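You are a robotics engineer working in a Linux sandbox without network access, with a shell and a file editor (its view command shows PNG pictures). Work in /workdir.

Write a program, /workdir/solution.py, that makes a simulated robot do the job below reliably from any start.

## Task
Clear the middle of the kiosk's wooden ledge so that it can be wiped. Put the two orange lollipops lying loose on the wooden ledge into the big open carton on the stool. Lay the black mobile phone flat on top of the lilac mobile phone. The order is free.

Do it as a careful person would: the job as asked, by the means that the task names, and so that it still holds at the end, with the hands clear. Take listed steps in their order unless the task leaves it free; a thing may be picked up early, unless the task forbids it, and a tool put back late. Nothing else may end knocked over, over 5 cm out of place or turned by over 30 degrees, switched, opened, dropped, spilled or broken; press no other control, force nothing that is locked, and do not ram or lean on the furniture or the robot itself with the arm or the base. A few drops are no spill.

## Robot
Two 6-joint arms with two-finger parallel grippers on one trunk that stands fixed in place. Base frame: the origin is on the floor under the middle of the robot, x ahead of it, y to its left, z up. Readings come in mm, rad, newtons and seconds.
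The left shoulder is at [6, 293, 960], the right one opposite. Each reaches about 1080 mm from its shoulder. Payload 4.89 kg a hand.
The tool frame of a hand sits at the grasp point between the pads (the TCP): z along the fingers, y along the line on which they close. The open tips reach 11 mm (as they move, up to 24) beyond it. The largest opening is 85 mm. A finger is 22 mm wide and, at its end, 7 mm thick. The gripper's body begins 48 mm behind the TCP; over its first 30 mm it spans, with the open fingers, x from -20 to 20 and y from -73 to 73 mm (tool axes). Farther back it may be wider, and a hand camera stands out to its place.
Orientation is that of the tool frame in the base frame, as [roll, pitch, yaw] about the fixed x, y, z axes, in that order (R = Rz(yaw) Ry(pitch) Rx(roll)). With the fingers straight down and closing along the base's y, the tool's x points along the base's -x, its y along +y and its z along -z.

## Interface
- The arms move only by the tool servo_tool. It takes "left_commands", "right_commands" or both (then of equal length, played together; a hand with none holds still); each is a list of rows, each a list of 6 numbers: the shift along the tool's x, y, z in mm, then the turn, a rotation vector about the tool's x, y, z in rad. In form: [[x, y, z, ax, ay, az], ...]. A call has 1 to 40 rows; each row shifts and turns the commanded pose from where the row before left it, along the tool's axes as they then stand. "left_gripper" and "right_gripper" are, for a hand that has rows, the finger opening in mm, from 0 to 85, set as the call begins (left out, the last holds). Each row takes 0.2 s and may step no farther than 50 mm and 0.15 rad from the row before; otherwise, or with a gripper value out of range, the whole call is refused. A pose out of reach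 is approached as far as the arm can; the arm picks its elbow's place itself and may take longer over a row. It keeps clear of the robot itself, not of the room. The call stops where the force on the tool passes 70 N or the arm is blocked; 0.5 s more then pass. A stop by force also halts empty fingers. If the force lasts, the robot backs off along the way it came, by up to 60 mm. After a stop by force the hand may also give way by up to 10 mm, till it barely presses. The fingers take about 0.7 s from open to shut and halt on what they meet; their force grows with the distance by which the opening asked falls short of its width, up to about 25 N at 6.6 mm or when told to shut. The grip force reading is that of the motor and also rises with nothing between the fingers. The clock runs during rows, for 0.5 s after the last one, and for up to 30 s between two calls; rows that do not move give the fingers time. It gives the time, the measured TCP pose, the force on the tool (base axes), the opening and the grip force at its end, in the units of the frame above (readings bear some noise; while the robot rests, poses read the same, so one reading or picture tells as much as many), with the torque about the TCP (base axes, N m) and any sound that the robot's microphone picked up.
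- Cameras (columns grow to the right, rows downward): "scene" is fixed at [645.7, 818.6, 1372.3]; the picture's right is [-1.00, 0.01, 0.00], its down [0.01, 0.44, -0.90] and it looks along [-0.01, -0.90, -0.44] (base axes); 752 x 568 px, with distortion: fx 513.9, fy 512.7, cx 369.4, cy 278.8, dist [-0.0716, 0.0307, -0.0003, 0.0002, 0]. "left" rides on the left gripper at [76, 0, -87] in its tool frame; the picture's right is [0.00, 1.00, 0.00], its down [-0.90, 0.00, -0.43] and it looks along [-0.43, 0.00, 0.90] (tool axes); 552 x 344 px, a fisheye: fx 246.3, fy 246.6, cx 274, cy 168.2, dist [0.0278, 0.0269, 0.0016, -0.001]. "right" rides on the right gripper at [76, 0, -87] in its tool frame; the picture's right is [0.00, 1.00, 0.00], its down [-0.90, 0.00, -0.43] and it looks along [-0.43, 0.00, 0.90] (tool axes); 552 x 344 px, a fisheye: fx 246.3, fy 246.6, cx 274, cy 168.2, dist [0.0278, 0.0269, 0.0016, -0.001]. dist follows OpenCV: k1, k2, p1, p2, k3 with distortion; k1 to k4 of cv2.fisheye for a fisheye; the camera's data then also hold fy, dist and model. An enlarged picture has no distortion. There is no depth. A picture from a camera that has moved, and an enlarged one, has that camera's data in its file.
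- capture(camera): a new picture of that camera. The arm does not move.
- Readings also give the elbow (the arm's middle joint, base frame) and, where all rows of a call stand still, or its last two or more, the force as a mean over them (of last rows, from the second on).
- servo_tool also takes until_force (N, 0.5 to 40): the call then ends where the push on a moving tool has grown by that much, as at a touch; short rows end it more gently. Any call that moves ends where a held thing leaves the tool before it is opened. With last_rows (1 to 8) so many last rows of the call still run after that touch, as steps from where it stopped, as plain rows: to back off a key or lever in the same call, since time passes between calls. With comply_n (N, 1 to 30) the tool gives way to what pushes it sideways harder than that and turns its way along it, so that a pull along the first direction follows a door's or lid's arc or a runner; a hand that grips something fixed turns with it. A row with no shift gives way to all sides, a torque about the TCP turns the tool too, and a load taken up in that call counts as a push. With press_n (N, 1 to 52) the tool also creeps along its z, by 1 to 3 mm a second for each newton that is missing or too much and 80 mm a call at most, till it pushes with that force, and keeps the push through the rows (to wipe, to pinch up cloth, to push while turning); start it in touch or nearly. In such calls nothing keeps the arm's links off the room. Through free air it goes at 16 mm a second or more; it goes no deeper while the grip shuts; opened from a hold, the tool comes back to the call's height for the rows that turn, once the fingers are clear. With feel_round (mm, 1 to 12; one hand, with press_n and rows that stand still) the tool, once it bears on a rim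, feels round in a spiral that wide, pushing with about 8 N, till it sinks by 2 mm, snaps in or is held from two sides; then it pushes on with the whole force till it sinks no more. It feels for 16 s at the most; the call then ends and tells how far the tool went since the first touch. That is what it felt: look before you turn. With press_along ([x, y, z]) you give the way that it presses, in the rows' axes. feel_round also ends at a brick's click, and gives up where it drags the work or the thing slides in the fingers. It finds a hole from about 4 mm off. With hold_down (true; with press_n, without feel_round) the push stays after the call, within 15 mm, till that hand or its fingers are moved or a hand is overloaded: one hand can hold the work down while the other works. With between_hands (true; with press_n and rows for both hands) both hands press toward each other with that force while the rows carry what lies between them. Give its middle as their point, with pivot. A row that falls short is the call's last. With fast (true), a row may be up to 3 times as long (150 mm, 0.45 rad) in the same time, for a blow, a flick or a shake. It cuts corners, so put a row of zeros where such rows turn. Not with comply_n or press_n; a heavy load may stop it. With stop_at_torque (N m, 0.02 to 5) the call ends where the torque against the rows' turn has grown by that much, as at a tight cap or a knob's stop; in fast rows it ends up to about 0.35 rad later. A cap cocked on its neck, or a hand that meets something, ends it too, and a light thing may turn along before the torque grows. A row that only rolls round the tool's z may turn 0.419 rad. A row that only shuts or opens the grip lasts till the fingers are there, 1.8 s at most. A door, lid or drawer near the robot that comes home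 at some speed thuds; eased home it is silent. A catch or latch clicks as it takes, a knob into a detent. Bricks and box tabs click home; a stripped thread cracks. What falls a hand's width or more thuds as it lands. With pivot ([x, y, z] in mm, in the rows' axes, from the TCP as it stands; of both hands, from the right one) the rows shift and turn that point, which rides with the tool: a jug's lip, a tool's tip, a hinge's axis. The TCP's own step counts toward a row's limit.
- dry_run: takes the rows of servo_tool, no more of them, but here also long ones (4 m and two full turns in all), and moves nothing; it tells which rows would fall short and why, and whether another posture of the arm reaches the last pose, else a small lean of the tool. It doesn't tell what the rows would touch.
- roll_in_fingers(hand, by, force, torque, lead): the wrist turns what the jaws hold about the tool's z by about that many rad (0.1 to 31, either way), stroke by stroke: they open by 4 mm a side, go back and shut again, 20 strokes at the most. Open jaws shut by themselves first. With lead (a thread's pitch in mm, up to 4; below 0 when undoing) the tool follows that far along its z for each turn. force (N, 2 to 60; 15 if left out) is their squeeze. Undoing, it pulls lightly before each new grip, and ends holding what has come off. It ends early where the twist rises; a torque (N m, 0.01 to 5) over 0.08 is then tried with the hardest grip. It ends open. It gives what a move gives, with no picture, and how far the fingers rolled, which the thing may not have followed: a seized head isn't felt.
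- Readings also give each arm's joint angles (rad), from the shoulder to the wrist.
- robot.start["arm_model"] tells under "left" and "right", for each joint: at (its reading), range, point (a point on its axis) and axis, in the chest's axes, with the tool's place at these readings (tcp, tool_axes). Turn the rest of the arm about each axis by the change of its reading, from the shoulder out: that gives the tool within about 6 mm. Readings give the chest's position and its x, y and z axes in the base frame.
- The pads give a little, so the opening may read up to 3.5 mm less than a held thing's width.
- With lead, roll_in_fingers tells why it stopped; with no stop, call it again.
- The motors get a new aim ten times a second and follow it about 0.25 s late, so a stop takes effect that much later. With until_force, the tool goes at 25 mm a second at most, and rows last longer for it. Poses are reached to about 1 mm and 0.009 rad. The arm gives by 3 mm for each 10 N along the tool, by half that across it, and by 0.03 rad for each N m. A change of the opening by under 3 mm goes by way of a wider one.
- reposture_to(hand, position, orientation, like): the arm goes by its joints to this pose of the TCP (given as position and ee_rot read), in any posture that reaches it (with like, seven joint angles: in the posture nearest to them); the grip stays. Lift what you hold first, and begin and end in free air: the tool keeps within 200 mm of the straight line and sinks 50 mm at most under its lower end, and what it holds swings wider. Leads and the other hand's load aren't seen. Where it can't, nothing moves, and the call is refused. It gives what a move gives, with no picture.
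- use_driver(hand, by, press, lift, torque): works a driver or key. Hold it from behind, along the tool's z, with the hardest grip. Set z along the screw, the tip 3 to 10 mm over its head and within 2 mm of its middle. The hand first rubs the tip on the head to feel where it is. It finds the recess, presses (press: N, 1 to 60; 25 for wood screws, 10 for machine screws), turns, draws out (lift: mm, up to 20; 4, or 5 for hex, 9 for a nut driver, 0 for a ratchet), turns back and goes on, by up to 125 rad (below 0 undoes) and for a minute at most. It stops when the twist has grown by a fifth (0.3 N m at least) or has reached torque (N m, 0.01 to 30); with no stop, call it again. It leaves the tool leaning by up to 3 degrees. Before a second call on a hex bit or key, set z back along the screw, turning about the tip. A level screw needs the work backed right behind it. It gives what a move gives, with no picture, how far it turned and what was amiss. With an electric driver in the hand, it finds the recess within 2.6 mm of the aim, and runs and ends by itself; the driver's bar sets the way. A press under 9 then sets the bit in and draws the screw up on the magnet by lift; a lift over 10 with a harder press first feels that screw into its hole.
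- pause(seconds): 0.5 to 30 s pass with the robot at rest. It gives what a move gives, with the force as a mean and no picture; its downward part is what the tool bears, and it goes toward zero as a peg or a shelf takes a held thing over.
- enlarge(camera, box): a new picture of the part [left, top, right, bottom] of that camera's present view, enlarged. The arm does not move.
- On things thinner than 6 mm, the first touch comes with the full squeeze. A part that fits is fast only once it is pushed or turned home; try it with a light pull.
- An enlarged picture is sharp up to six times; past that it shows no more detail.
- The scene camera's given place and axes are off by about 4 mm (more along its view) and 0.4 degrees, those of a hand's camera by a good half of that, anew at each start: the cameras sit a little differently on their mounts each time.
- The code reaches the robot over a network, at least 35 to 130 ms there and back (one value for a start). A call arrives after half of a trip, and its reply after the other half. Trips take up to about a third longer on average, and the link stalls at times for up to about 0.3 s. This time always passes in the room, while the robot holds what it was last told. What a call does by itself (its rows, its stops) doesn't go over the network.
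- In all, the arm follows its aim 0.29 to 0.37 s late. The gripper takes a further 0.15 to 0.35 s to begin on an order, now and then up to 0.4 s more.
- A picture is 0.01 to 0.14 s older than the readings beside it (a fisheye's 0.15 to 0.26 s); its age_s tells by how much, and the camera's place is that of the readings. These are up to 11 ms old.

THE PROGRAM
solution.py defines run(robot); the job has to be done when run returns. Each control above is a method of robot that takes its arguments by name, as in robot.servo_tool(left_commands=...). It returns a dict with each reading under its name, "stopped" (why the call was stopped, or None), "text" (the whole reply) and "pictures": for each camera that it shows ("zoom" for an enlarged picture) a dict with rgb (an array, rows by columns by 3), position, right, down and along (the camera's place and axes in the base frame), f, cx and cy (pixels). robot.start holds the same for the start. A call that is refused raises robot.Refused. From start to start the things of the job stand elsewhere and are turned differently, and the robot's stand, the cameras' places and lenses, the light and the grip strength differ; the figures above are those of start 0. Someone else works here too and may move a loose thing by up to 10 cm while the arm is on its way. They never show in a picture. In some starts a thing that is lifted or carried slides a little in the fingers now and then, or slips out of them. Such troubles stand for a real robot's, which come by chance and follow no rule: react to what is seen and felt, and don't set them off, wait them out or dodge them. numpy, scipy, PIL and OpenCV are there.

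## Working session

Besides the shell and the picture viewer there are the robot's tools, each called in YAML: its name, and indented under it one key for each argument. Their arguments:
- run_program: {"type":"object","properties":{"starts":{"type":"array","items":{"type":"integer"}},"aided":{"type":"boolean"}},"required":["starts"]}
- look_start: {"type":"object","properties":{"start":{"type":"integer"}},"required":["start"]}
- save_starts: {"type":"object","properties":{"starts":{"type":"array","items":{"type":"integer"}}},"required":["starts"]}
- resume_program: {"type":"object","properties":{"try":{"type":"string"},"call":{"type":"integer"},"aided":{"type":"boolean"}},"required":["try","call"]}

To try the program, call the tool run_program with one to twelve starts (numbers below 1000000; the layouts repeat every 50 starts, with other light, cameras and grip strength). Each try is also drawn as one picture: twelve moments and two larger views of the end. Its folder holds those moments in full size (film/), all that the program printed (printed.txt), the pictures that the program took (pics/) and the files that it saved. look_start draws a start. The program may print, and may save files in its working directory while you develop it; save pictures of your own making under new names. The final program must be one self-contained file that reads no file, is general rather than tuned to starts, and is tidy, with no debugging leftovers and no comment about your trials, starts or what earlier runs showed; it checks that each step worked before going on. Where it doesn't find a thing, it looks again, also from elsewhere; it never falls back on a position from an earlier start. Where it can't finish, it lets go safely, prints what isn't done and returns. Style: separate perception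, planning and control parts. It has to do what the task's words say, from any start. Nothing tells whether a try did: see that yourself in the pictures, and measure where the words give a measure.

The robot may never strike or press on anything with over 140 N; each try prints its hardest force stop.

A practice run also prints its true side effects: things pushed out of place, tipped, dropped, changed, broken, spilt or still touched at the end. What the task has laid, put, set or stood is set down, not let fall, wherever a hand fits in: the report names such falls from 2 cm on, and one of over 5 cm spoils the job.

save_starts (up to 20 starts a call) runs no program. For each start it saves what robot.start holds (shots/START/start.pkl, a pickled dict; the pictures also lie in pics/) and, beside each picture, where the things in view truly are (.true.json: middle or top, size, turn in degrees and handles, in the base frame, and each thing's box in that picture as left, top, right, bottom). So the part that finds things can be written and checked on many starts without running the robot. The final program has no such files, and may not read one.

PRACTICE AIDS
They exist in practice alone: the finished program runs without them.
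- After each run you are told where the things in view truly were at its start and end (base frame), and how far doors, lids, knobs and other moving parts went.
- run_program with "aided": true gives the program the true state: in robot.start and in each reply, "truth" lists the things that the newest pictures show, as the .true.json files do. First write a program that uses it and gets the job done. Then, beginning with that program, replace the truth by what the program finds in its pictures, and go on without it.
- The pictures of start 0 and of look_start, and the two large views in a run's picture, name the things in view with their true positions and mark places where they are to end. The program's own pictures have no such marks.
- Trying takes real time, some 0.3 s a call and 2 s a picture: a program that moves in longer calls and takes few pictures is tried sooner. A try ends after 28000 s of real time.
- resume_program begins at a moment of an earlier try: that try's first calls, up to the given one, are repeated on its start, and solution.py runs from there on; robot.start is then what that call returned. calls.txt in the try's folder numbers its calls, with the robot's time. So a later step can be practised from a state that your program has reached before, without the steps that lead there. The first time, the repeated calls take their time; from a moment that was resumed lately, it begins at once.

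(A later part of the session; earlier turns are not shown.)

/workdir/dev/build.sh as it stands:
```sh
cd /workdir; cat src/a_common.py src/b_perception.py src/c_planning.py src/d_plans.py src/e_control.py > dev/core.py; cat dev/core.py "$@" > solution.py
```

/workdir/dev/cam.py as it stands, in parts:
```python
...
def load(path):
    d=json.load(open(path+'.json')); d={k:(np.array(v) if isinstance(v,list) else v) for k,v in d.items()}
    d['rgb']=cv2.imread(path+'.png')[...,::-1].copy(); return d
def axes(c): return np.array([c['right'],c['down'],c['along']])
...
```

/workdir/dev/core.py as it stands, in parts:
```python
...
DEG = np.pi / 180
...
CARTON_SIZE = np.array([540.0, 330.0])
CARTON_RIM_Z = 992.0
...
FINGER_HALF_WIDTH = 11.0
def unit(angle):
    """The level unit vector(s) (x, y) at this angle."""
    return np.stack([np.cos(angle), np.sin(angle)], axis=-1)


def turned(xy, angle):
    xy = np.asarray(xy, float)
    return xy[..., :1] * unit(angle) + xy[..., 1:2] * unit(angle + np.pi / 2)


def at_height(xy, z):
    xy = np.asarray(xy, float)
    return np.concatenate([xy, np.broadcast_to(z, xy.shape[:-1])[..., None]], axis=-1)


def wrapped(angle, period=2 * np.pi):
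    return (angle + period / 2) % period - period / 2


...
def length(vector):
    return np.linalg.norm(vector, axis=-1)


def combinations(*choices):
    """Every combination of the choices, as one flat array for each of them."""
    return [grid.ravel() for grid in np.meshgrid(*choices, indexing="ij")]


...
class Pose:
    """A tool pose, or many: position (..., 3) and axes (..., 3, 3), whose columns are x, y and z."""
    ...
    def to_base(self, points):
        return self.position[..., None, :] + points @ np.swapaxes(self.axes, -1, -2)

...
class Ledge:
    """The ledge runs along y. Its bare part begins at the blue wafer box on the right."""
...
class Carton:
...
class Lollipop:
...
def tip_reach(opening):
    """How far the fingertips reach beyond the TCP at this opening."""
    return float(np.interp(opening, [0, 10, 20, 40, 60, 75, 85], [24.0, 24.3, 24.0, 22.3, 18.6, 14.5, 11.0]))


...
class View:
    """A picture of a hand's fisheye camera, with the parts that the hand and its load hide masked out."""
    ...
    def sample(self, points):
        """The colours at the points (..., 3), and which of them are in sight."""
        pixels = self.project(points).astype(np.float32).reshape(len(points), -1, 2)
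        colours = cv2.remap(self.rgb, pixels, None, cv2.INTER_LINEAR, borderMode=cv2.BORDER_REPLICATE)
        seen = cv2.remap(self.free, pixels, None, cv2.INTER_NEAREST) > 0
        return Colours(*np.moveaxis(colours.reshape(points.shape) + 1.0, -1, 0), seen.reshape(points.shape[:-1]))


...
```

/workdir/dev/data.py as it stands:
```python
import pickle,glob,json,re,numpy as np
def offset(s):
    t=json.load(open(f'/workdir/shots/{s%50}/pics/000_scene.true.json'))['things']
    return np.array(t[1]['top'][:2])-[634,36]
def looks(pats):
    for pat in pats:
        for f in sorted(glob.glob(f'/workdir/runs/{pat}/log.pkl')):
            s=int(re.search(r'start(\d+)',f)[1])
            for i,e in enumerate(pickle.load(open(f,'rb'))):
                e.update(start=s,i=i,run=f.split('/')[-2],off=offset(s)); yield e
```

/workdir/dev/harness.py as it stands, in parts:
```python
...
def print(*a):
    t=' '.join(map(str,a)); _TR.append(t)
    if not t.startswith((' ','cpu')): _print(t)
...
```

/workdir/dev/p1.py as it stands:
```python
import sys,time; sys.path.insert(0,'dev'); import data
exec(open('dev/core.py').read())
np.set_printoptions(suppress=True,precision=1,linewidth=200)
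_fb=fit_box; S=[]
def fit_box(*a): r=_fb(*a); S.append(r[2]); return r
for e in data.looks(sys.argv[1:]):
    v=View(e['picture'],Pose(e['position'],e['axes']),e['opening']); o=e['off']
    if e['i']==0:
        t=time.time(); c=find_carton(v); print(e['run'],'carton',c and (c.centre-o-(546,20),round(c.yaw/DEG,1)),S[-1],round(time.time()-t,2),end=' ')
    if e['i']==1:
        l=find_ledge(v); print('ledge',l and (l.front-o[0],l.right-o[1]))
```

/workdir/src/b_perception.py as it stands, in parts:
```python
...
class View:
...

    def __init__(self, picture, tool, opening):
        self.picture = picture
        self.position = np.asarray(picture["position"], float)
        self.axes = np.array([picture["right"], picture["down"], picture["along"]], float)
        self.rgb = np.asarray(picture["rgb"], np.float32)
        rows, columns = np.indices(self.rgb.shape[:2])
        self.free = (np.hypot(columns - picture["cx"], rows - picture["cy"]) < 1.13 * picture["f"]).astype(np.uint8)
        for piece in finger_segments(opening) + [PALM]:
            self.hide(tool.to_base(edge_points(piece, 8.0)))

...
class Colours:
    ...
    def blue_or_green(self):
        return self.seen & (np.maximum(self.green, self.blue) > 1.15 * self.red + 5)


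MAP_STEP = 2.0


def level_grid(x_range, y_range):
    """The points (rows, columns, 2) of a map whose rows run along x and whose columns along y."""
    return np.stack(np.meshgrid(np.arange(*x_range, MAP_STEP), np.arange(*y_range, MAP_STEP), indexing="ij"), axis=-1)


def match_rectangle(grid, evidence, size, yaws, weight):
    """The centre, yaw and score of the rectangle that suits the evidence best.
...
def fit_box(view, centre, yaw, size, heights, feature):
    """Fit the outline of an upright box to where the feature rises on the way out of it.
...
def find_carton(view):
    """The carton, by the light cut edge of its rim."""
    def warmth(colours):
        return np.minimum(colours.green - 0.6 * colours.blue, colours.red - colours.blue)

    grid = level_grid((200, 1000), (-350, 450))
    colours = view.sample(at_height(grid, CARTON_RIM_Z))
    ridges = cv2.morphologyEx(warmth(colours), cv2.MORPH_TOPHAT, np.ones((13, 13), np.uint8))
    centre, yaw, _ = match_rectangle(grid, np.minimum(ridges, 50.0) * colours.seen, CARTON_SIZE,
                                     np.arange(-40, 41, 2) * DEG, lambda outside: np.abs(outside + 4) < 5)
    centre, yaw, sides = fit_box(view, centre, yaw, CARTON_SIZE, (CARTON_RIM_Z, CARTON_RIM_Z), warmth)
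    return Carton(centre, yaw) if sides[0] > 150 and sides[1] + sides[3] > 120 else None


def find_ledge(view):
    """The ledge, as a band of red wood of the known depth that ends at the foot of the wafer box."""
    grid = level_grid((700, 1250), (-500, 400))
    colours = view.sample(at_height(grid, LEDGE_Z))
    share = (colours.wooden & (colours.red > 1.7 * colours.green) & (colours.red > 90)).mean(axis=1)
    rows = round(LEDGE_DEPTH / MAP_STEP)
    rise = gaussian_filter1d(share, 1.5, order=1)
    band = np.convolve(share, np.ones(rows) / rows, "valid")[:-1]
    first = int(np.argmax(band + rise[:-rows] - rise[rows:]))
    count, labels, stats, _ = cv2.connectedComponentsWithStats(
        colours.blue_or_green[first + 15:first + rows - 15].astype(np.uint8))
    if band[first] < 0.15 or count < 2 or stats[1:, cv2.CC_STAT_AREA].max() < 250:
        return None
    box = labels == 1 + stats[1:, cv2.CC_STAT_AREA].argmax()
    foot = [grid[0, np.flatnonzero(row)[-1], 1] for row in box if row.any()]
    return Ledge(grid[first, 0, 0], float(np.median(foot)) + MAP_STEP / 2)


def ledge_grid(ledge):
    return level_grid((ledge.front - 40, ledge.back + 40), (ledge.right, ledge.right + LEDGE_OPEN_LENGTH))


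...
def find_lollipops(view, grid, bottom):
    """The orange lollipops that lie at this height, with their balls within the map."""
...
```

View /workdir/dev/a.jpg

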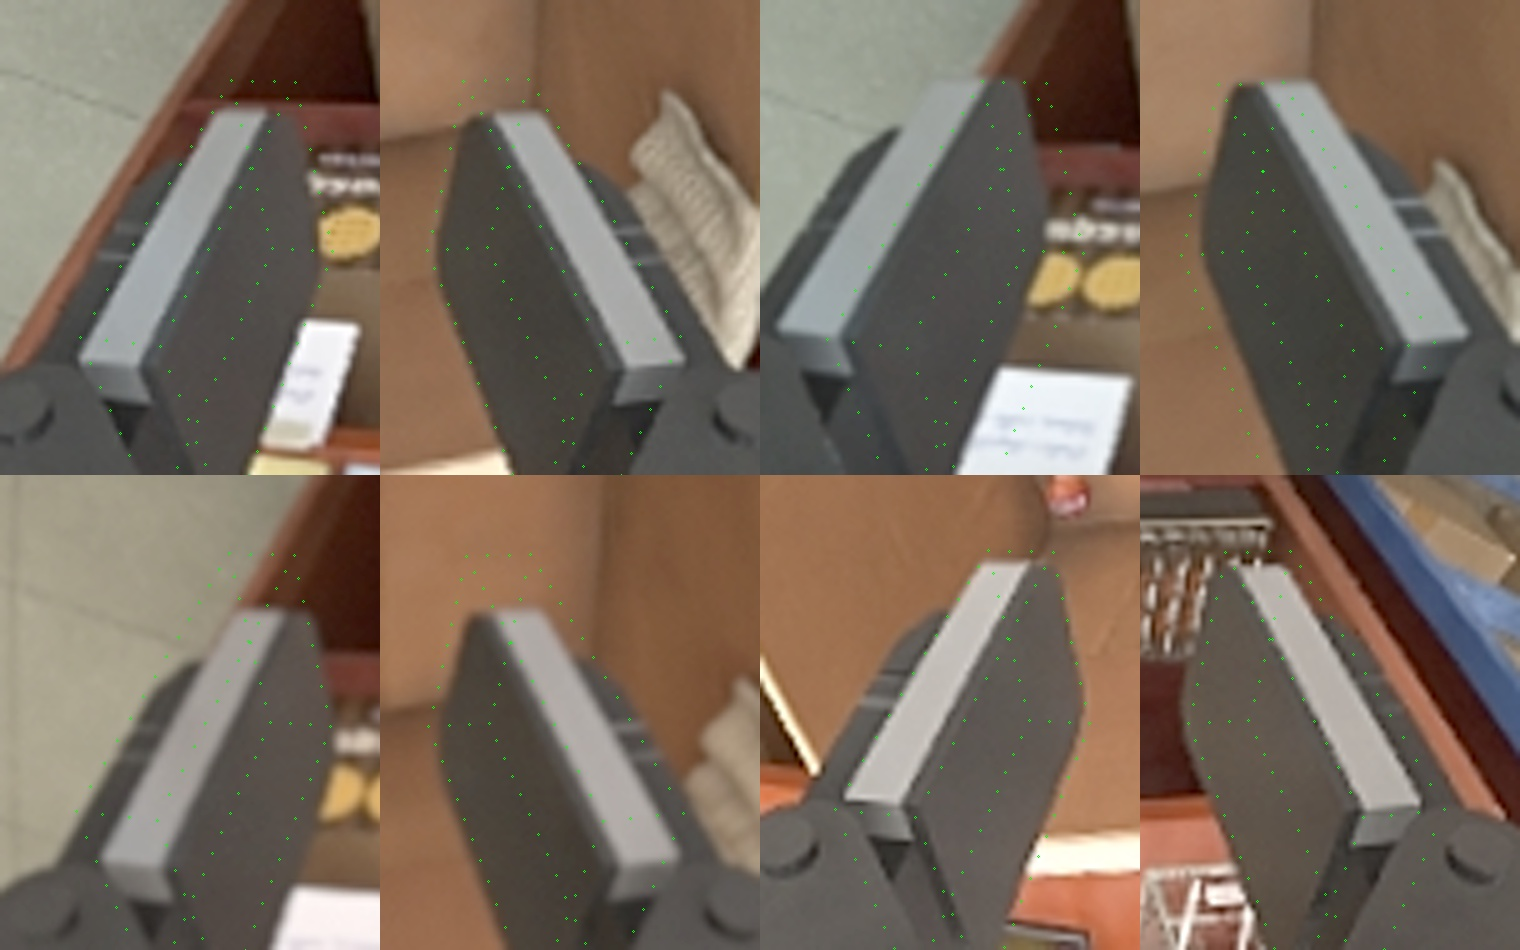

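```bash
cd /workdir; cat > dev/t9.py <<'E'
import sys,pickle; sys.path.insert(0,'dev'); import data
exec(open('dev/core.py').read())
from scipy.optimize import minimize
np.set_printoptions(suppress=True,precision=2,linewidth=200)
def probes(g):
    y0,y1,z0,z1=g; P=[];N=[]
    for z in np.linspace(z0+2,z1-3,8): P.append((11,y0,z)); N.append((0,1,0))
    for z in np.linspace(z0+2,z1-14,8): P.append((11,y1,z)); N.append((0,-1,0))
    for y in np.linspace(y0+1.5,y1-1.5,4): P.append((11,y,z0)); N.append((0,0,1.5))
    for y in np.linspace(y0+1.5,y1-1.5,2): P.append((11,y,z1)); N.append((0,0,-1.5))
    P=np.array(P);N=np.array(N); return np.concatenate([P,P*(1,-1,1)]),np.concatenate([N,N*(1,-1,1)])
def score(v,p,sh,g,w):
    P,N=probes(g); pts=p.to_base(np.concatenate([P+w*N,P-w*N])); c=v.sample(pts[None]-(sh@p.axes.T)[:,None]).blue
    a,b=np.split(c,2,1); return ((a-b)/(a+b+40)).mean(1)
def fit(v,p,g):
    sh=np.zeros(3)
    for step,n,w in ((1.5,6,1.5),(.5,3,.8),(.15,4,.6)):
        c=sh+np.stack(combinations(*[np.arange(-n,n+1)*step]*3),-1); s=score(v,p,c,g,w); sh=c[s.argmax()]
    return sh,s.max()
V=[]
for s in range(30):
  st=pickle.load(open(f'shots/{s}/start.pkl','rb'))
  for n in ('left','right'):
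    p=Pose(np.array(st[n+'_position']),Rotation.from_euler('xyz',st[n+'_ee_rot']).as_matrix()); V.append((View(st['pictures'][n],p,85.),p))
g=np.array([44,50,-27.5,8.])
for it in range(4):
    F=[fit(v,p,g) for v,p in V]; S=np.array([f[0] for f in F]); print(g,'mean',S.mean(0),'sd',S.std(0),'score',np.mean([f[1] for f in F]),np.min([f[1] for f in F]))
    r=minimize(lambda g:-np.mean([score(v,p,s[None],g,.6) for (v,p),s in zip(V,S)]),g,method='Nelder-Mead',options=dict(initial_simplex=np.vstack([g,g+.6*np.eye(4)]),xatol=.03,fatol=1e-4)); g=r.x
    g[2:]-=S.mean(0)[2]
for s in (0,1,2,3,4,5,6,7,9,12,14): print(s,S[2*s],S[2*s+1],round(F[2*s+1][1],2))
E
python3 dev/t9.py
```

```text
[ 44.   50.  -27.5   8. ] mean [-0.17  0.49 -0.87] sd [1.77 1.7  2.45] score 0.31830487 0.28894714
[ 44.34  49.77 -26.52   8.66] mean [-0.17  0.48  0.03] sd [1.77 1.7  2.45] score 0.3460649 0.2894018
[ 44.33  49.76 -26.51   8.51] mean [-0.18  0.48  0.03] sd [1.76 1.7  2.46] score 0.34644663 0.28867596
[ 44.33  49.76 -26.54   8.47] mean [-0.19  0.48 -0.  ] sd [1.77 1.7  2.46] score 0.3465241 0.28871343
0 [ 3.15  0.8  -2.65] [1.15 0.   0.9 ] 0.36
1 [-0.8   1.85  3.8 ] [-2.    1.65 -1.65] 0.29
2 [-1.15  4.65  1.  ] [ 1.35  1.85 -0.2 ] 0.34
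3 [-1.   1.  -2.3] [-1.85  1.    1.7 ] 0.3
4 [-1.85  1.    2.35] [-4.85  0.7   4.05] 0.35
5 [ 1.35  0.8  -2.65] [1.   1.65 0.65] 0.33
6 [ 0.5   0.85 -1.65] [-2.8   0.85 -0.5 ] 0.33
7 [ 1.   1.  -3.5] [-2.8  -2.65  6.95] 0.34
9 [-0.85 -0.65 -2.65] [ 4.65 -1.    0.05] 0.31
12 [-0.35 -1.35  2.7 ] [ 1.8  1.  -2.1] 0.37
14 [-2.65  0.35  2.5 ] [ 0.5   2.3  -1.35] 0.37
```

```bash
cd /workdir; python3 - <<'E'
s=open('src/b_perception.py').read()
s=s.replace('''    def __init__(self, picture, tool, opening):
        self.picture = picture
        self.position = np.asarray(picture["position"], float)
''','''    def __init__(self, picture, tool, opening, camera_offset=(0.0, 0.0, 0.0)):
        self.picture = picture
        self.position = picture["position"] + tool.axes @ camera_offset
''')
s=s.replace('''MAP_STEP = 2.0
''','''def measure_camera_offset(picture, tool, opening):
    """How far the camera sits from its given place (tool axes), judged by the open fingertips' light flanks."""
    view = View(picture, tool, opening)
    inner, outer = opening / 2 + 1.8, opening / 2 + 7.3
    root, end = tip_reach(opening) - 37.5, tip_reach(opening) - 2.5
    borders = [((inner, root + 2), (inner, end - 3), 8, (1, 0)), ((outer, root + 2), (outer, end - 14), 8, (-1, 0)),
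               ((inner + 1.5, root), (outer - 1.5, root), 4, (0, 1.5)),
               ((inner + 1.5, end), (outer - 1.5, end), 2, (0, -1.5))]
    marks = np.array([[(FINGER_HALF_WIDTH, side * y, z), (0, side * inward[0], inward[1])] for side in (-1, 1)
                      for first, last, count, inward in borders for y, z in np.linspace(first, last, count)])
    offset = np.zeros(3)
    for step, count, width in ((1.5, 7, 1.5), (0.5, 3, 0.8), (0.15, 4, 0.6)):
        offsets = offset + np.stack(combinations(*[np.arange(-count, count + 1) * step] * 3), axis=-1)
        inside, outside = (view.sample(tool.to_base(marks[:, 0] + depth * marks[:, 1] - offsets[:, None])).blue
                           for depth in (width, -width))
        offset = offsets[((inside - outside) / (inside + outside + 40)).mean(axis=1).argmax()]
    return offset


MAP_STEP = 2.0
''')
a=s.index('    def warmth(colours):'); b=s.index('    return Carton(centre, yaw) if')
s=s[:a]+'''    grid = level_grid((200, 1000), (-350, 450))
    colours = view.sample(at_height(grid, CARTON_RIM_Z))
    ridges = cv2.morphologyEx(colours.green, cv2.MORPH_TOPHAT, np.ones((15, 15), np.uint8))
    buff = colours.seen & (colours.red > 1.08 * colours.blue) & (colours.red < 1.45 * colours.green)
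    centre, yaw, _ = match_rectangle(grid, np.minimum(ridges, 50.0) * buff, CARTON_SIZE,
                                     np.arange(-40, 41, 1.5) * DEG, lambda outside: np.abs(outside + 4) < 5)
    centre, yaw, sides = fit_box(view, centre, yaw, CARTON_SIZE, (CARTON_RIM_Z, CARTON_RIM_Z),
                                 lambda colours: -colours.red)
'''+s[b:]
a=s.index('    count, labels, stats, _ = cv2.conn'); b=s.index('def ledge_grid')
s=s[:a]+'''    printed = cv2.morphologyEx(colours.blue_or_green[first + 15:first + rows - 15].astype(np.uint8),
                               cv2.MORPH_OPEN, np.ones((25, 3), np.uint8))
    foot = [grid[0, np.flatnonzero(row)[-1], 1] + MAP_STEP / 2 for row in printed if row.any()]
    return Ledge(grid[first, 0, 0], float(np.median(foot))) if band[first] > 0.15 and len(foot) > 45 else None


'''+s[b:]
open('src/b_perception.py','w').write(s)
s=open('dev/data.py').read()
s+='''
_C={}
def view(e,G):
    k=(e['run'],e.get('hand') or ('left' if e['position'][1]-e['off'][1]>-100 and not any(w in e['tag'] for w in ('phone',)) or 'lolli' in e['tag'] else 'right'))
    if 'camera_offset' in e: _C[k]=e['camera_offset']
    if k not in _C:
        st=pickle.load(open(f"/workdir/shots/{e['start']}/start.pkl",'rb')); n=k[1]
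        _C[k]=G['measure_camera_offset'](st['pictures'][n],G['Pose'](np.array(st[n+'_position']),G['Rotation'].from_euler('xyz',st[n+'_ee_rot']).as_matrix()),85.)
    return G['View'](e['picture'],G['Pose'](e['position'],e['axes']),e['opening'],_C[k])
'''
open('dev/data.py','w').write(s)
E
sed -i "s/v=View(e\['picture'\],Pose(e\['position'\],e\['axes'\]),e\['opening'\])/v=data.view(e,globals())/" dev/p1.py dev/p2.py
sh dev/build.sh; python3 dev/p1.py '006*' '007*' | sed 's/np.float64//g'; python3 dev/p2.py '006*' '007*' | sed 's/\. / /g; s/  */ /g'
```

```text
006_start0 carton (array([0.6, 0.3]), (9.7)) [320.  16.   0. 272.] 0.9 ledge ((850.0), (-313.0))
007_start1 carton (array([2.6, 2.8]), (9.6)) [320.   4.   0. 272.] 0.89 ledge ((852.0), (-313.0))
007_start12 carton (array([-0.1,  0.3]), (9.7)) [320.  92.   0. 320.] 0.89 ledge ((850.0), (-315.0))
007_start14 carton (array([0.6, 0.9]), (9.4)) [320. 100.   0. 264.] 0.9 ledge ((850.0), (-315.0))
007_start2 carton (array([ 1.5, -0.6]), (9.8)) [320.  52.   0. 280.] 0.9 ledge ((852.0), (-313.0))
007_start3 carton (array([0.9, 2. ]), (9.6)) [316.  28.   0. 212.] 0.94 ledge ((852.0), (-311.0))
007_start4 carton (array([0.6, 0.4]), (9.8)) [320.  88.   0. 264.] 0.95 ledge ((850.0), (-313.0))
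007_start5 carton (array([2.8, 0.6]), (9.6)) [320.  32.   0. 208.] 0.93 ledge ((852.0), (-313.0))
007_start6 carton (array([3.5, 1. ]), (9.6)) [320.  80.   0. 328.] 0.97 ledge ((854.0), (-315.0))
007_start7 carton (array([2.2, 1.3]), (9.9)) [320.   4.   0. 216.] 0.95 ledge ((852.0), (-311.0))
007_start9 carton (array([1.5, 1.3]), (9.8)) [320.  80.   0. 264.] 0.95 ledge ((852.0), (-311.0))
006_start0 11 lilac [ 0.2 -0 ] -0.3 0.88 [ 64 152 40 108.] | black [0.9 0.1] -0.4 1.00 [ 64 152 64 152.]
006_start0 12 track [-0.5 0.1] -0.7 [ 24 152 64 148.] camz 1056
006_start0 15 lilac None 0.20 | black [-0.4 0.8] -0.3 0.91 [ 64 152 32 152.]
007_start1 11 lilac [ 1.1 -0.9] 0.2 0.95 [ 64 152 20 152.] | black [ 0.9 -0.6] 0.2 1.10 [ 64 152 64 152.]
007_start1 12 track [ 0.9 -2.4] 0.5 [ 0 4 64 140.] camz 1011
007_start1 16 track [-1.4 -3.8] -0.2 [ 64 152 0 132.] camz 1016
007_start1 19 lilac None 0.21 | black [ 0.7 -1.7] 0.6 0.85 [ 64 152 28 48.]
007_start12 17 lilac [ 1.2 -1.1] -0.1 1.00 [ 64 152 32 152.] | black [ 1.4 -0.8] -0.2 1.12 [ 64 152 64 124.]
007_start12 18 track [ 1 -1.] 0.2 [ 64 152 36 96.] camz 1122
007_start12 19 track [ 1 -0.2] -0.1 [ 20 152 0 128.] camz 1126
007_start12 21 track [ 0.5 -0.6] -0.4 [ 64 144 0 144.] camz 1113
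007_start12 24 lilac None 0.19 | black [ 0.4 -0.1] 0.8 0.90 [ 64 104 28 152.]
007_start14 11 lilac [0.8 0.8] 0.5 0.85 [ 64 152 48 128.] | black [1.1 1.6] 0.5 0.91 [ 4 128 64 152.]
007_start14 12 track [0.9 0.4] 1.2 [ 12 124 64 136.] camz 1005
007_start14 18 track [0.3 0 ] -1.0 [ 16 144 64 140.] camz 1032
007_start14 21 lilac None 0.19 | black [0.1 1.4] 0.0 0.82 [ 64 152 48 128.]
007_start2 11 lilac [-0.1 -0.5] 0.1 1.00 [ 64 152 24 148.] | black [-0.5 -0.8] 0.1 0.95 [ 64 152 64 80.]
007_start2 12 track [-1.4 0.1] 0.2 [ 64 148 52 116.] camz 1064
007_start2 17 lilac None 0.19 | black [-0.7 1.1] 0.4 0.91 [ 64 116 28 152.]
007_start3 11 lilac [-0.2 1.3] 0.1 0.98 [ 64 152 24 152.] | black [-0.4 0.8] -0.1 1.11 [ 64 152 64 152.]
007_start3 12 track [-1 -0.8] -1.1 [ 64 120 64 116.] camz 1061
007_start3 14 track [-0.4 1.5] 0.6 [ 64 136 0 136.] camz 1111
007_start3 17 lilac None 0.24 | black [-0.9 0.4] 1.0 0.83 [ 64 152 32 140.]
007_start4 11 lilac [-0.6 0.9] -0.3 0.94 [ 64 152 28 148.] | black [0.6 0.9] -0.1 1.12 [ 64 152 64 152.]
007_start4 12 track [-1.5 -1.8] -0.3 [ 64 52 32 152.] camz 1024
007_start4 14 track [-0.3 0.3] -0.3 [ 64 116 0 152.] camz 1123
007_start4 16 track [0.1 0.6] 0.2 [ 64 84 24 124.] camz 1119
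007_start4 18 track [-0.3 0.3] -0.3 [ 52 64 16 124.] camz 1113
007_start4 20 track [-0.5 0.4] -0.3 [ 56 68 16 124.] camz 1113
007_start4 32 lilac [-0.7 0 ] -0.6 0.78 [ 64 136 16 4.] | black [0.6 0.8] -0.8 1.02 [ 64 152 64 152.]
007_start4 34 lilac [-0.8 -0.3] -0.6 0.78 [ 64 132 16 4.] | black [0.4 0.4] -0.8 1.02 [ 64 152 64 152.]
007_start5 11 lilac [ 1.3 -0.2] 0.1 0.99 [ 64 152 28 152.] | black [0.9 0 ] 0.4 1.11 [ 64 152 64 152.]
007_start5 12 track [-0.2 -1.1] 0.1 [ 52 152 64 152.] camz 1056
007_start5 13 lilac [ 0.9 -0 ] 0.1 0.99 [ 64 152 28 152.] | black [0.4 0.7] 0.5 1.07 [ 64 128 64 152.]
007_start5 14 track [-0.3 -1.1] -0.0 [ 64 152 64 152.] camz 1057
007_start5 17 lilac None 0.21 | black [0.8 1.2] 0.0 0.89 [ 64 152 28 152.]
007_start6 20 lilac [1.2 0 ] 0.1 0.85 [ 64 152 40 64.] | black [0.8 0.3] 0.3 1.12 [ 64 152 64 152.]
007_start6 21 track [ 0.4 -0 ] 0.3 [ 12 108 64 116.] camz 1122
007_start6 23 track [0 0.1] -0.2 [ 28 116 16 152.] camz 1118
007_start6 25 track [-1.5 -2.3] -0.4 [ 64 152 0 152.] camz 1039
007_start6 28 lilac None 0.20 | black [1.3 0.8] 0.7 0.94 [ 64 128 24 152.]
007_start7 11 lilac [ 0.4 -1.3] -0.0 0.97 [ 64 152 32 144.] | black [ 0.4 -1.2] -0.1 1.14 [ 64 152 64 152.]
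007_start7 12 track [-0.8 -0.6] -1.2 [ 32 128 64 120.] camz 1034
007_start7 14 track [-1.2 -0.8] -0.1 [ 64 140 0 136.] camz 1108
007_start7 17 lilac None 0.19 | black [-0.9 -2.1] 0.5 0.90 [ 64 152 28 140.]
007_start9 11 lilac [ 0.8 -0.4] -0.3 0.92 [ 64 152 64 152.] | black [1 0.4] 0.6 0.95 [ 4 140 64 152.]
007_start9 12 track [ 0 -0.4] 1.6 [ 4 112 60 132.] camz 1009
007_start9 24 track [-0.6 -0.1] -0.3 [ 64 132 0 132.] camz 1118
007_start9 25 lilac [ 0.8 -0.5] -0.2 0.92 [ 64 152 64 152.] | black [ 0 -0.1] -1.0 1.07 [ 60 148 56 152.]
007_start9 27 lilac [ 0.7 -0.6] -0.2 0.92 [ 64 152 64 152.] | black [ 0 -0.2] -0.8 1.07 [ 56 152 56 152.]
```

```bash
cd /workdir; sed -i 's|np.flatnonzero(row)\[-1\], 1\] + MAP_STEP / 2|np.flatnonzero(row)[-1], 1] + 2.5 * MAP_STEP|' src/b_perception.py; sh dev/build.sh; cat > dev/p3.py <<'E'
import sys,time; sys.path.insert(0,'dev'); import data
exec(open('dev/core.py').read())
np.set_printoptions(suppress=True,precision=1,linewidth=200)
for e in data.looks(sys.argv[1:]):
    if not('lolli' in e['tag'] or e['i'] in (2,10)) or e['i']>10 or e['i'] in (4,): continue
    v=data.view(e,globals()); o=e['off']; l=Ledge(850+o[0],-308+o[1]); inc='lay_' in e['tag']
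    z=684. if inc else 930.
    T=[Lollipop(np.array(t['centre'][:2])-35*unit(t['yaw']*DEG),t['yaw']*DEG) for t in e['truth'] if t['name']=='lollipop' and z<t['centre'][2]<z+25 and t['centre'][1]<380]
    t0=time.time(); F=find_lollipops(v,level_grid((480+o[0],830+o[0]),(-160+o[1],240+o[1])) if inc else ledge_grid(l),z); out=''
    for f in F:
        t=min(T,key=lambda t:length(t.ball-f.ball),default=None)
        if t is None or length(t.ball-f.ball)>15: out+=f' FALSE{(f.ball-o).round()}'
        else: out+=(' COLA' if abs(t.yaw)>2.8 else ' ')+f'{turned(f.ball-t.ball,-t.yaw)} {wrapped(f.yaw-t.yaw)/DEG:.1f}'
        out+=' (%.2f %.2f)'%f.scores
    print(e['run'][4:],e['i'],e['tag'][:5],len(T),out,f't{time.time()-t0:.1f}')
E
python3 dev/p3.py '007_start[12457]' 007_start12| sed 's/\. / /g; s/  */ /g'
```

```text
start1 2 view_ 2 [-1.2 1.1] 0.4 (0.29 0.36) [-0.5 1.5] 0.4 (0.29 0.37) FALSE[1028 -68.] (0.15 0.08) FALSE[1023 112.] (0.11 0.25) FALSE[1024 71.] (0.11 0.10) t0.8
start1 3 hover 2 [0.2 0.2] 0.4 (0.29 0.41) [0.7 1.1] 0.1 (0.27 0.33) FALSE[1053 -94.] (0.15 0.07) FALSE[1023 -12.] (0.17 0.10) FALSE[870 169.] (0.13 0.13) FALSE[1020 52.] (0.09 0.12) FALSE[952 240.] (0.09 0.08) FALSE[904 266.] (0.12 0.12) FALSE[936 134.] (0.08 0.10) t0.8
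start1 5 lay_l 2 COLA[2.2 0.4] -2.2 (0.28 0.21) [0.4 0.4] -0.1 (0.29 0.45) t0.3
start1 7 hover 1 [ 1.8 -2.4] 0.6 (0.29 0.45) FALSE[1078 302.] (0.20 0.06) FALSE[1088 120.] (0.13 0.07) FALSE[1006 205.] (0.10 0.06) FALSE[855 208.] (0.14 0.09) FALSE[993 116.] (0.10 0.12) FALSE[992 38.] (0.09 0.16) FALSE[1012 230.] (0.10 0.10) FALSE[994 70.] (0.11 0.13) FALSE[888 253.] (0.13 0.11) t0.8
start1 8 lay_l 2 [-2.9 1.9] -0.4 (0.29 0.21) COLA[ 3.1 -0.4] -0.4 (0.24 0.11) t0.2
start1 9 lay_l 3 [ 0.7 -0.9] 0.0 (0.29 0.37) COLA[-1.4 0.6] -0.5 (0.28 0.21) [-0.7 0.7] -0.9 (0.29 0.39) FALSE[743 -79.] (0.11 0.15) FALSE[744 112.] (0.09 0.13) FALSE[708 -72.] (0.15 0.08) FALSE[651 -92.] (0.09 0.11) t0.4
start1 10 view_ 0 FALSE[1028 -64.] (0.14 0.10) FALSE[1024 102.] (0.12 0.11) FALSE[1022 69.] (0.11 0.13) t0.8
start2 2 view_ 2 [-0.3 -0.7] 0.0 (0.30 0.41) [-0 -1.5] -0.0 (0.29 0.41) FALSE[1054 -108.] (0.17 0.06) FALSE[ 866 -279.] (0.11 0.07) FALSE[1024 113.] (0.12 0.25) FALSE[1022 82.] (0.11 0.15) FALSE[1021 -58.] (0.11 0.07) t0.8
start2 3 hover 2 [ 2.9 -0.4] -0.8 (0.28 0.50) [ 0.5 -0.3] 0.0 (0.29 0.48) FALSE[1088 272.] (0.17 0.06) FALSE[1017 204.] (0.14 0.08) FALSE[1018 238.] (0.11 0.11) FALSE[1008 115.] (0.09 0.43) FALSE[1019 307.] (0.11 0.07) FALSE[860 162.] (0.12 0.10) FALSE[998 51.] (0.09 0.31) FALSE[894 258.] (0.12 0.11) FALSE[858 137.] (0.16 0.16) t0.8
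start2 5 lay_l 2 [2.5 0.5] -1.8 (0.29 0.49) FALSE[763 25.] (0.12 0.37) COLA[0.1 0.8] -1.5 (0.25 0.22) t0.3
start2 7 hover 1 [-0.6 -3.3] 0.6 (0.29 0.49) FALSE[872 249.] (0.19 0.13) FALSE[1038 198.] (0.17 0.09) FALSE[1041 229.] (0.13 0.07) FALSE[926 268.] (0.08 0.12) FALSE[1020 159.] (0.11 0.08) t0.4
start2 8 lay_l 2 [-1.7 -2.5] 0.6 (0.29 0.28) t0.2
start2 9 lay_l 3 [-1.2 -0.3] -0.6 (0.28 0.50) [-2.1 -1.2] -1.3 (0.29 0.50) t0.4
start2 10 view_ 0 FALSE[ 866 -278.] (0.11 0.07) FALSE[1024 100.] (0.13 0.14) FALSE[1021 67.] (0.11 0.15) FALSE[1019 -63.] (0.09 0.09) FALSE[899 258.] (0.11 0.06) t0.8
start4 2 view_ 2 [-1.1 -0.1] 0.0 (0.29 0.39) [-1.6 -0.9] 0.3 (0.29 0.39) FALSE[1054 -106.] (0.18 0.07) FALSE[993 -70.] (0.13 0.08) FALSE[1023 108.] (0.12 0.23) FALSE[1024 70.] (0.12 0.13) FALSE[ 866 -278.] (0.10 0.08) FALSE[964 41.] (0.11 0.07) FALSE[898 258.] (0.11 0.07) t0.8
start4 3 hover 2 [ 0.7 -0.3] 0.2 (0.29 0.39) [-0.8 -1.3] 0.0 (0.29 0.46) FALSE[1053 -122.] (0.16 0.08) FALSE[869 166.] (0.13 0.16) FALSE[1017 52.] (0.08 0.17) FALSE[953 70.] (0.10 0.08) FALSE[947 235.] (0.10 0.08) FALSE[1084 -14.] (0.15 0.17) t0.9
start4 5 lay_l 2 COLA[1.8 1.9] -2.5 (0.28 0.22) [-0 -1.3] 0.8 (0.29 0.47) t0.4
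start4 7 hover 1 [1 1.6] -1.3 (0.29 0.47) FALSE[1087 123.] (0.13 0.06) FALSE[1010 204.] (0.09 0.08) FALSE[855 208.] (0.15 0.11) FALSE[999 10.] (0.18 0.08) FALSE[994 121.] (0.10 0.11) FALSE[853 174.] (0.12 0.07) FALSE[990 50.] (0.08 0.34) FALSE[948 56.] (0.09 0.09) FALSE[892 257.] (0.12 0.12) t0.8
start4 8 lay_l 2 [-1 0.5] 0.4 (0.29 0.24) COLA[ 1.7 -0.1] -1.0 (0.26 0.10) t0.2
start4 9 lay_l 3 COLA[-1.5 2 ] -2.0 (0.29 0.21) [2.6 0.2] -0.6 (0.29 0.45) [ 0.3 -2.1] 0.8 (0.30 0.44) FALSE[744 120.] (0.09 0.10) t0.3
start4 10 view_ 0 FALSE[1054 -106.] (0.18 0.06) FALSE[993 -70.] (0.13 0.08) FALSE[1023 102.] (0.13 0.13) FALSE[1020 70.] (0.11 0.14) t0.9
start5 2 view_ 2 [0.8 0.4] 0.0 (0.29 0.40) [ 1.1 -0.8] -0.0 (0.29 0.43) FALSE[1020 -57.] (0.19 0.08) FALSE[1023 70.] (0.12 0.16) FALSE[1026 113.] (0.12 0.24) FALSE[1023 161.] (0.10 0.06) t0.9
start5 3 hover 2 [0.7 0 ] -0.0 (0.29 0.46) [1.1 0.9] -1.9 (0.29 0.49) FALSE[1008 113.] (0.13 0.44) FALSE[1073 244.] (0.15 0.06) FALSE[1027 310.] (0.12 0.08) FALSE[1024 239.] (0.10 0.10) FALSE[862 160.] (0.12 0.13) FALSE[894 258.] (0.14 0.10) t0.8
start5 5 lay_l 2 [-0.5 -1.4] 2.6 (0.30 0.16) FALSE[706 -80.] (0.11 0.12) t0.4
start5 7 hover 1 [ 1 -0.4] -0.9 (0.26 0.49) FALSE[876 175.] (0.10 0.14) FALSE[1023 85.] (0.08 0.08) FALSE[910 268.] (0.09 0.15) t0.7
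start5 8 lay_l 1 [0.6 0.8] 0.0 (0.29 0.25) FALSE[796 -74.] (0.24 0.13) t0.4
start5 9 lay_l 3 [ 0.3 -1 ] 0.1 (0.27 0.45) FALSE[682 -87.] (0.10 0.22) t0.3
start5 10 view_ 0 FALSE[1020 -58.] (0.19 0.07) FALSE[1056 -108.] (0.18 0.06) FALSE[1018 -120.] (0.14 0.06) FALSE[1026 119.] (0.13 0.13) FALSE[1023 68.] (0.11 0.15) t0.8
start7 2 view_ 2 [-0.2 0.4] 0.4 (0.29 0.40) [-0.5 0.3] 0.8 (0.29 0.40) FALSE[1005 -72.] (0.12 0.09) FALSE[1023 113.] (0.10 0.27) FALSE[ 868 -276.] (0.10 0.06) FALSE[1023 72.] (0.11 0.11) FALSE[899 261.] (0.11 0.07) t0.8
start7 3 hover 2 [ 0.6 -0 ] -1.0 (0.29 0.48) [-1.9 -1.5] 0.3 (0.30 0.46) FALSE[1015 203.] (0.15 0.06) FALSE[1021 229.] (0.12 0.10) FALSE[860 160.] (0.12 0.10) FALSE[1009 116.] (0.09 0.44) FALSE[1003 86.] (0.09 0.12) FALSE[893 257.] (0.12 0.11) t0.8
start7 5 lay_l 2 [-2.4 0.9] -1.1 (0.30 0.37) FALSE[752 -68.] (0.14 0.20) FALSE[728 -54.] (0.08 0.13) t0.2
start7 7 hover 1 [0.2 0.4] -0.3 (0.29 0.48) FALSE[873 173.] (0.10 0.13) FALSE[904 265.] (0.11 0.11) FALSE[1024 88.] (0.10 0.06) t0.7
start7 8 lay_l 2 FALSE[567 80.] (0.18 0.07) [-1.1 2.3] 0.6 (0.29 0.21) COLA[ 0.4 -1.2] -1.6 (0.26 0.10) t0.3
start7 9 lay_l 3 [0.1 0 ] 0.2 (0.29 0.46) [-0.4 0.2] 0.4 (0.27 0.46) t0.3
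start7 10 view_ 0 FALSE[1006 -69.] (0.12 0.08) FALSE[1025 108.] (0.12 0.11) FALSE[1022 70.] (0.11 0.11) FALSE[898 260.] (0.11 0.07) t0.8
start12 2 view_ 2 [-1 0.4] -0.4 (0.29 0.40) [-0.5 -0.2] -0.6 (0.28 0.40) FALSE[1053 -107.] (0.16 0.07) FALSE[998 -74.] (0.13 0.10) FALSE[1023 109.] (0.12 0.25) FALSE[1021 66.] (0.11 0.13) t0.7
start12 3 hover 2 [ 0.4 -0.9] -0.4 (0.29 0.44) [0.3 0.2] -0.0 (0.24 0.37) FALSE[1053 -100.] (0.13 0.08) FALSE[871 168.] (0.13 0.15) FALSE[1020 9.] (0.09 0.07) FALSE[1034 68.] (0.13 0.07) FALSE[1084 -14.] (0.16 0.18) FALSE[948 235.] (0.10 0.07) FALSE[905 264.] (0.13 0.14) t0.7
start12 5 lay_l 2 [-0 -1.1] -0.4 (0.29 0.47) t0.3
start12 7 hover 1 [ 1.7 -0.6] 0.0 (0.29 0.44) FALSE[995 -55.] (0.11 0.07) FALSE[1010 205.] (0.11 0.07) FALSE[1014 240.] (0.10 0.10) FALSE[855 174.] (0.11 0.10) FALSE[889 255.] (0.15 0.13) FALSE[994 52.] (0.09 0.32) FALSE[1005 -7.] (0.09 0.11) t0.7
start12 9 hover 1 [ 0.4 -0 ] -0.4 (0.27 0.46) FALSE[997 -58.] (0.10 0.08) FALSE[855 172.] (0.10 0.11) FALSE[994 50.] (0.09 0.32) FALSE[1014 238.] (0.09 0.11) FALSE[895 260.] (0.11 0.13) t0.8
start12 10 view_ 1 [ 0.4 -0.2] -0.6 (0.29 0.39) FALSE[1055 -107.] (0.16 0.06) FALSE[999 -77.] (0.12 0.11) FALSE[1024 120.] (0.13 0.13) FALSE[1020 68.] (0.11 0.14) t0.7
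```

```bash
cd /workdir; cat > dev/t8.py <<'E'
import sys; sys.path.insert(0,'dev'); import data
exec(open('dev/core.py').read())
ims=[]
for e in data.looks(['007_start[147]','007_start12']):
    if e['i'] not in (0,2,7,8,9): continue
    v=data.view(e,globals())
    for t in e['truth']:
        if t['name']!='lollipop' or t['centre'][1]>380 or t['centre'][2]>950 or (e['i']==0 and t['centre'][2]>800) or (e['i'] in (2,7) and t['centre'][2]<800)or (e['i'] in (8,9) and t['centre'][2]>800): continue
        b=at_height(np.array(t['centre'][:2])-35*unit(t['yaw']*DEG),t['centre'][2]+5.)
        s=(b-v.position)/length(b-v.position); r=np.cross(s,v.axes[1]); r/=length(r); d=np.cross(s,r)
        a,c=np.meshgrid(np.linspace(-25,25,130),np.linspace(-25,25,130)); q=v.sample(b+a[...,None]*r+c[...,None]*d); m=(np.hypot(a,c)<11.5)&q.seen
        if m.sum()<500: continue
        im=np.dstack([q.blue,q.green,q.red]).clip(0,255).astype(np.uint8)
        hue=np.median(((q.green-q.blue)/np.maximum(q.red-q.blue,1))[m])
        cv2.putText(im,f"{e['start']}:{e['i']} h{hue:.2f}",(1,10),0,.4,(0,255,255)); cv2.putText(im,'%d %d %d'%tuple(np.median(x[m]) for x in (q.red,q.green,q.blue)),(1,125),0,.4,(0,255,255)); ims.append(im)
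while len(ims)%10: ims.append(ims[0]*0)
cv2.imwrite('dev/a.jpg',np.vstack([np.hstack(ims[k:k+10]) for k in range(0,len(ims),10)]))
E
python3 dev/t8.py
```

```text
(no output)
```

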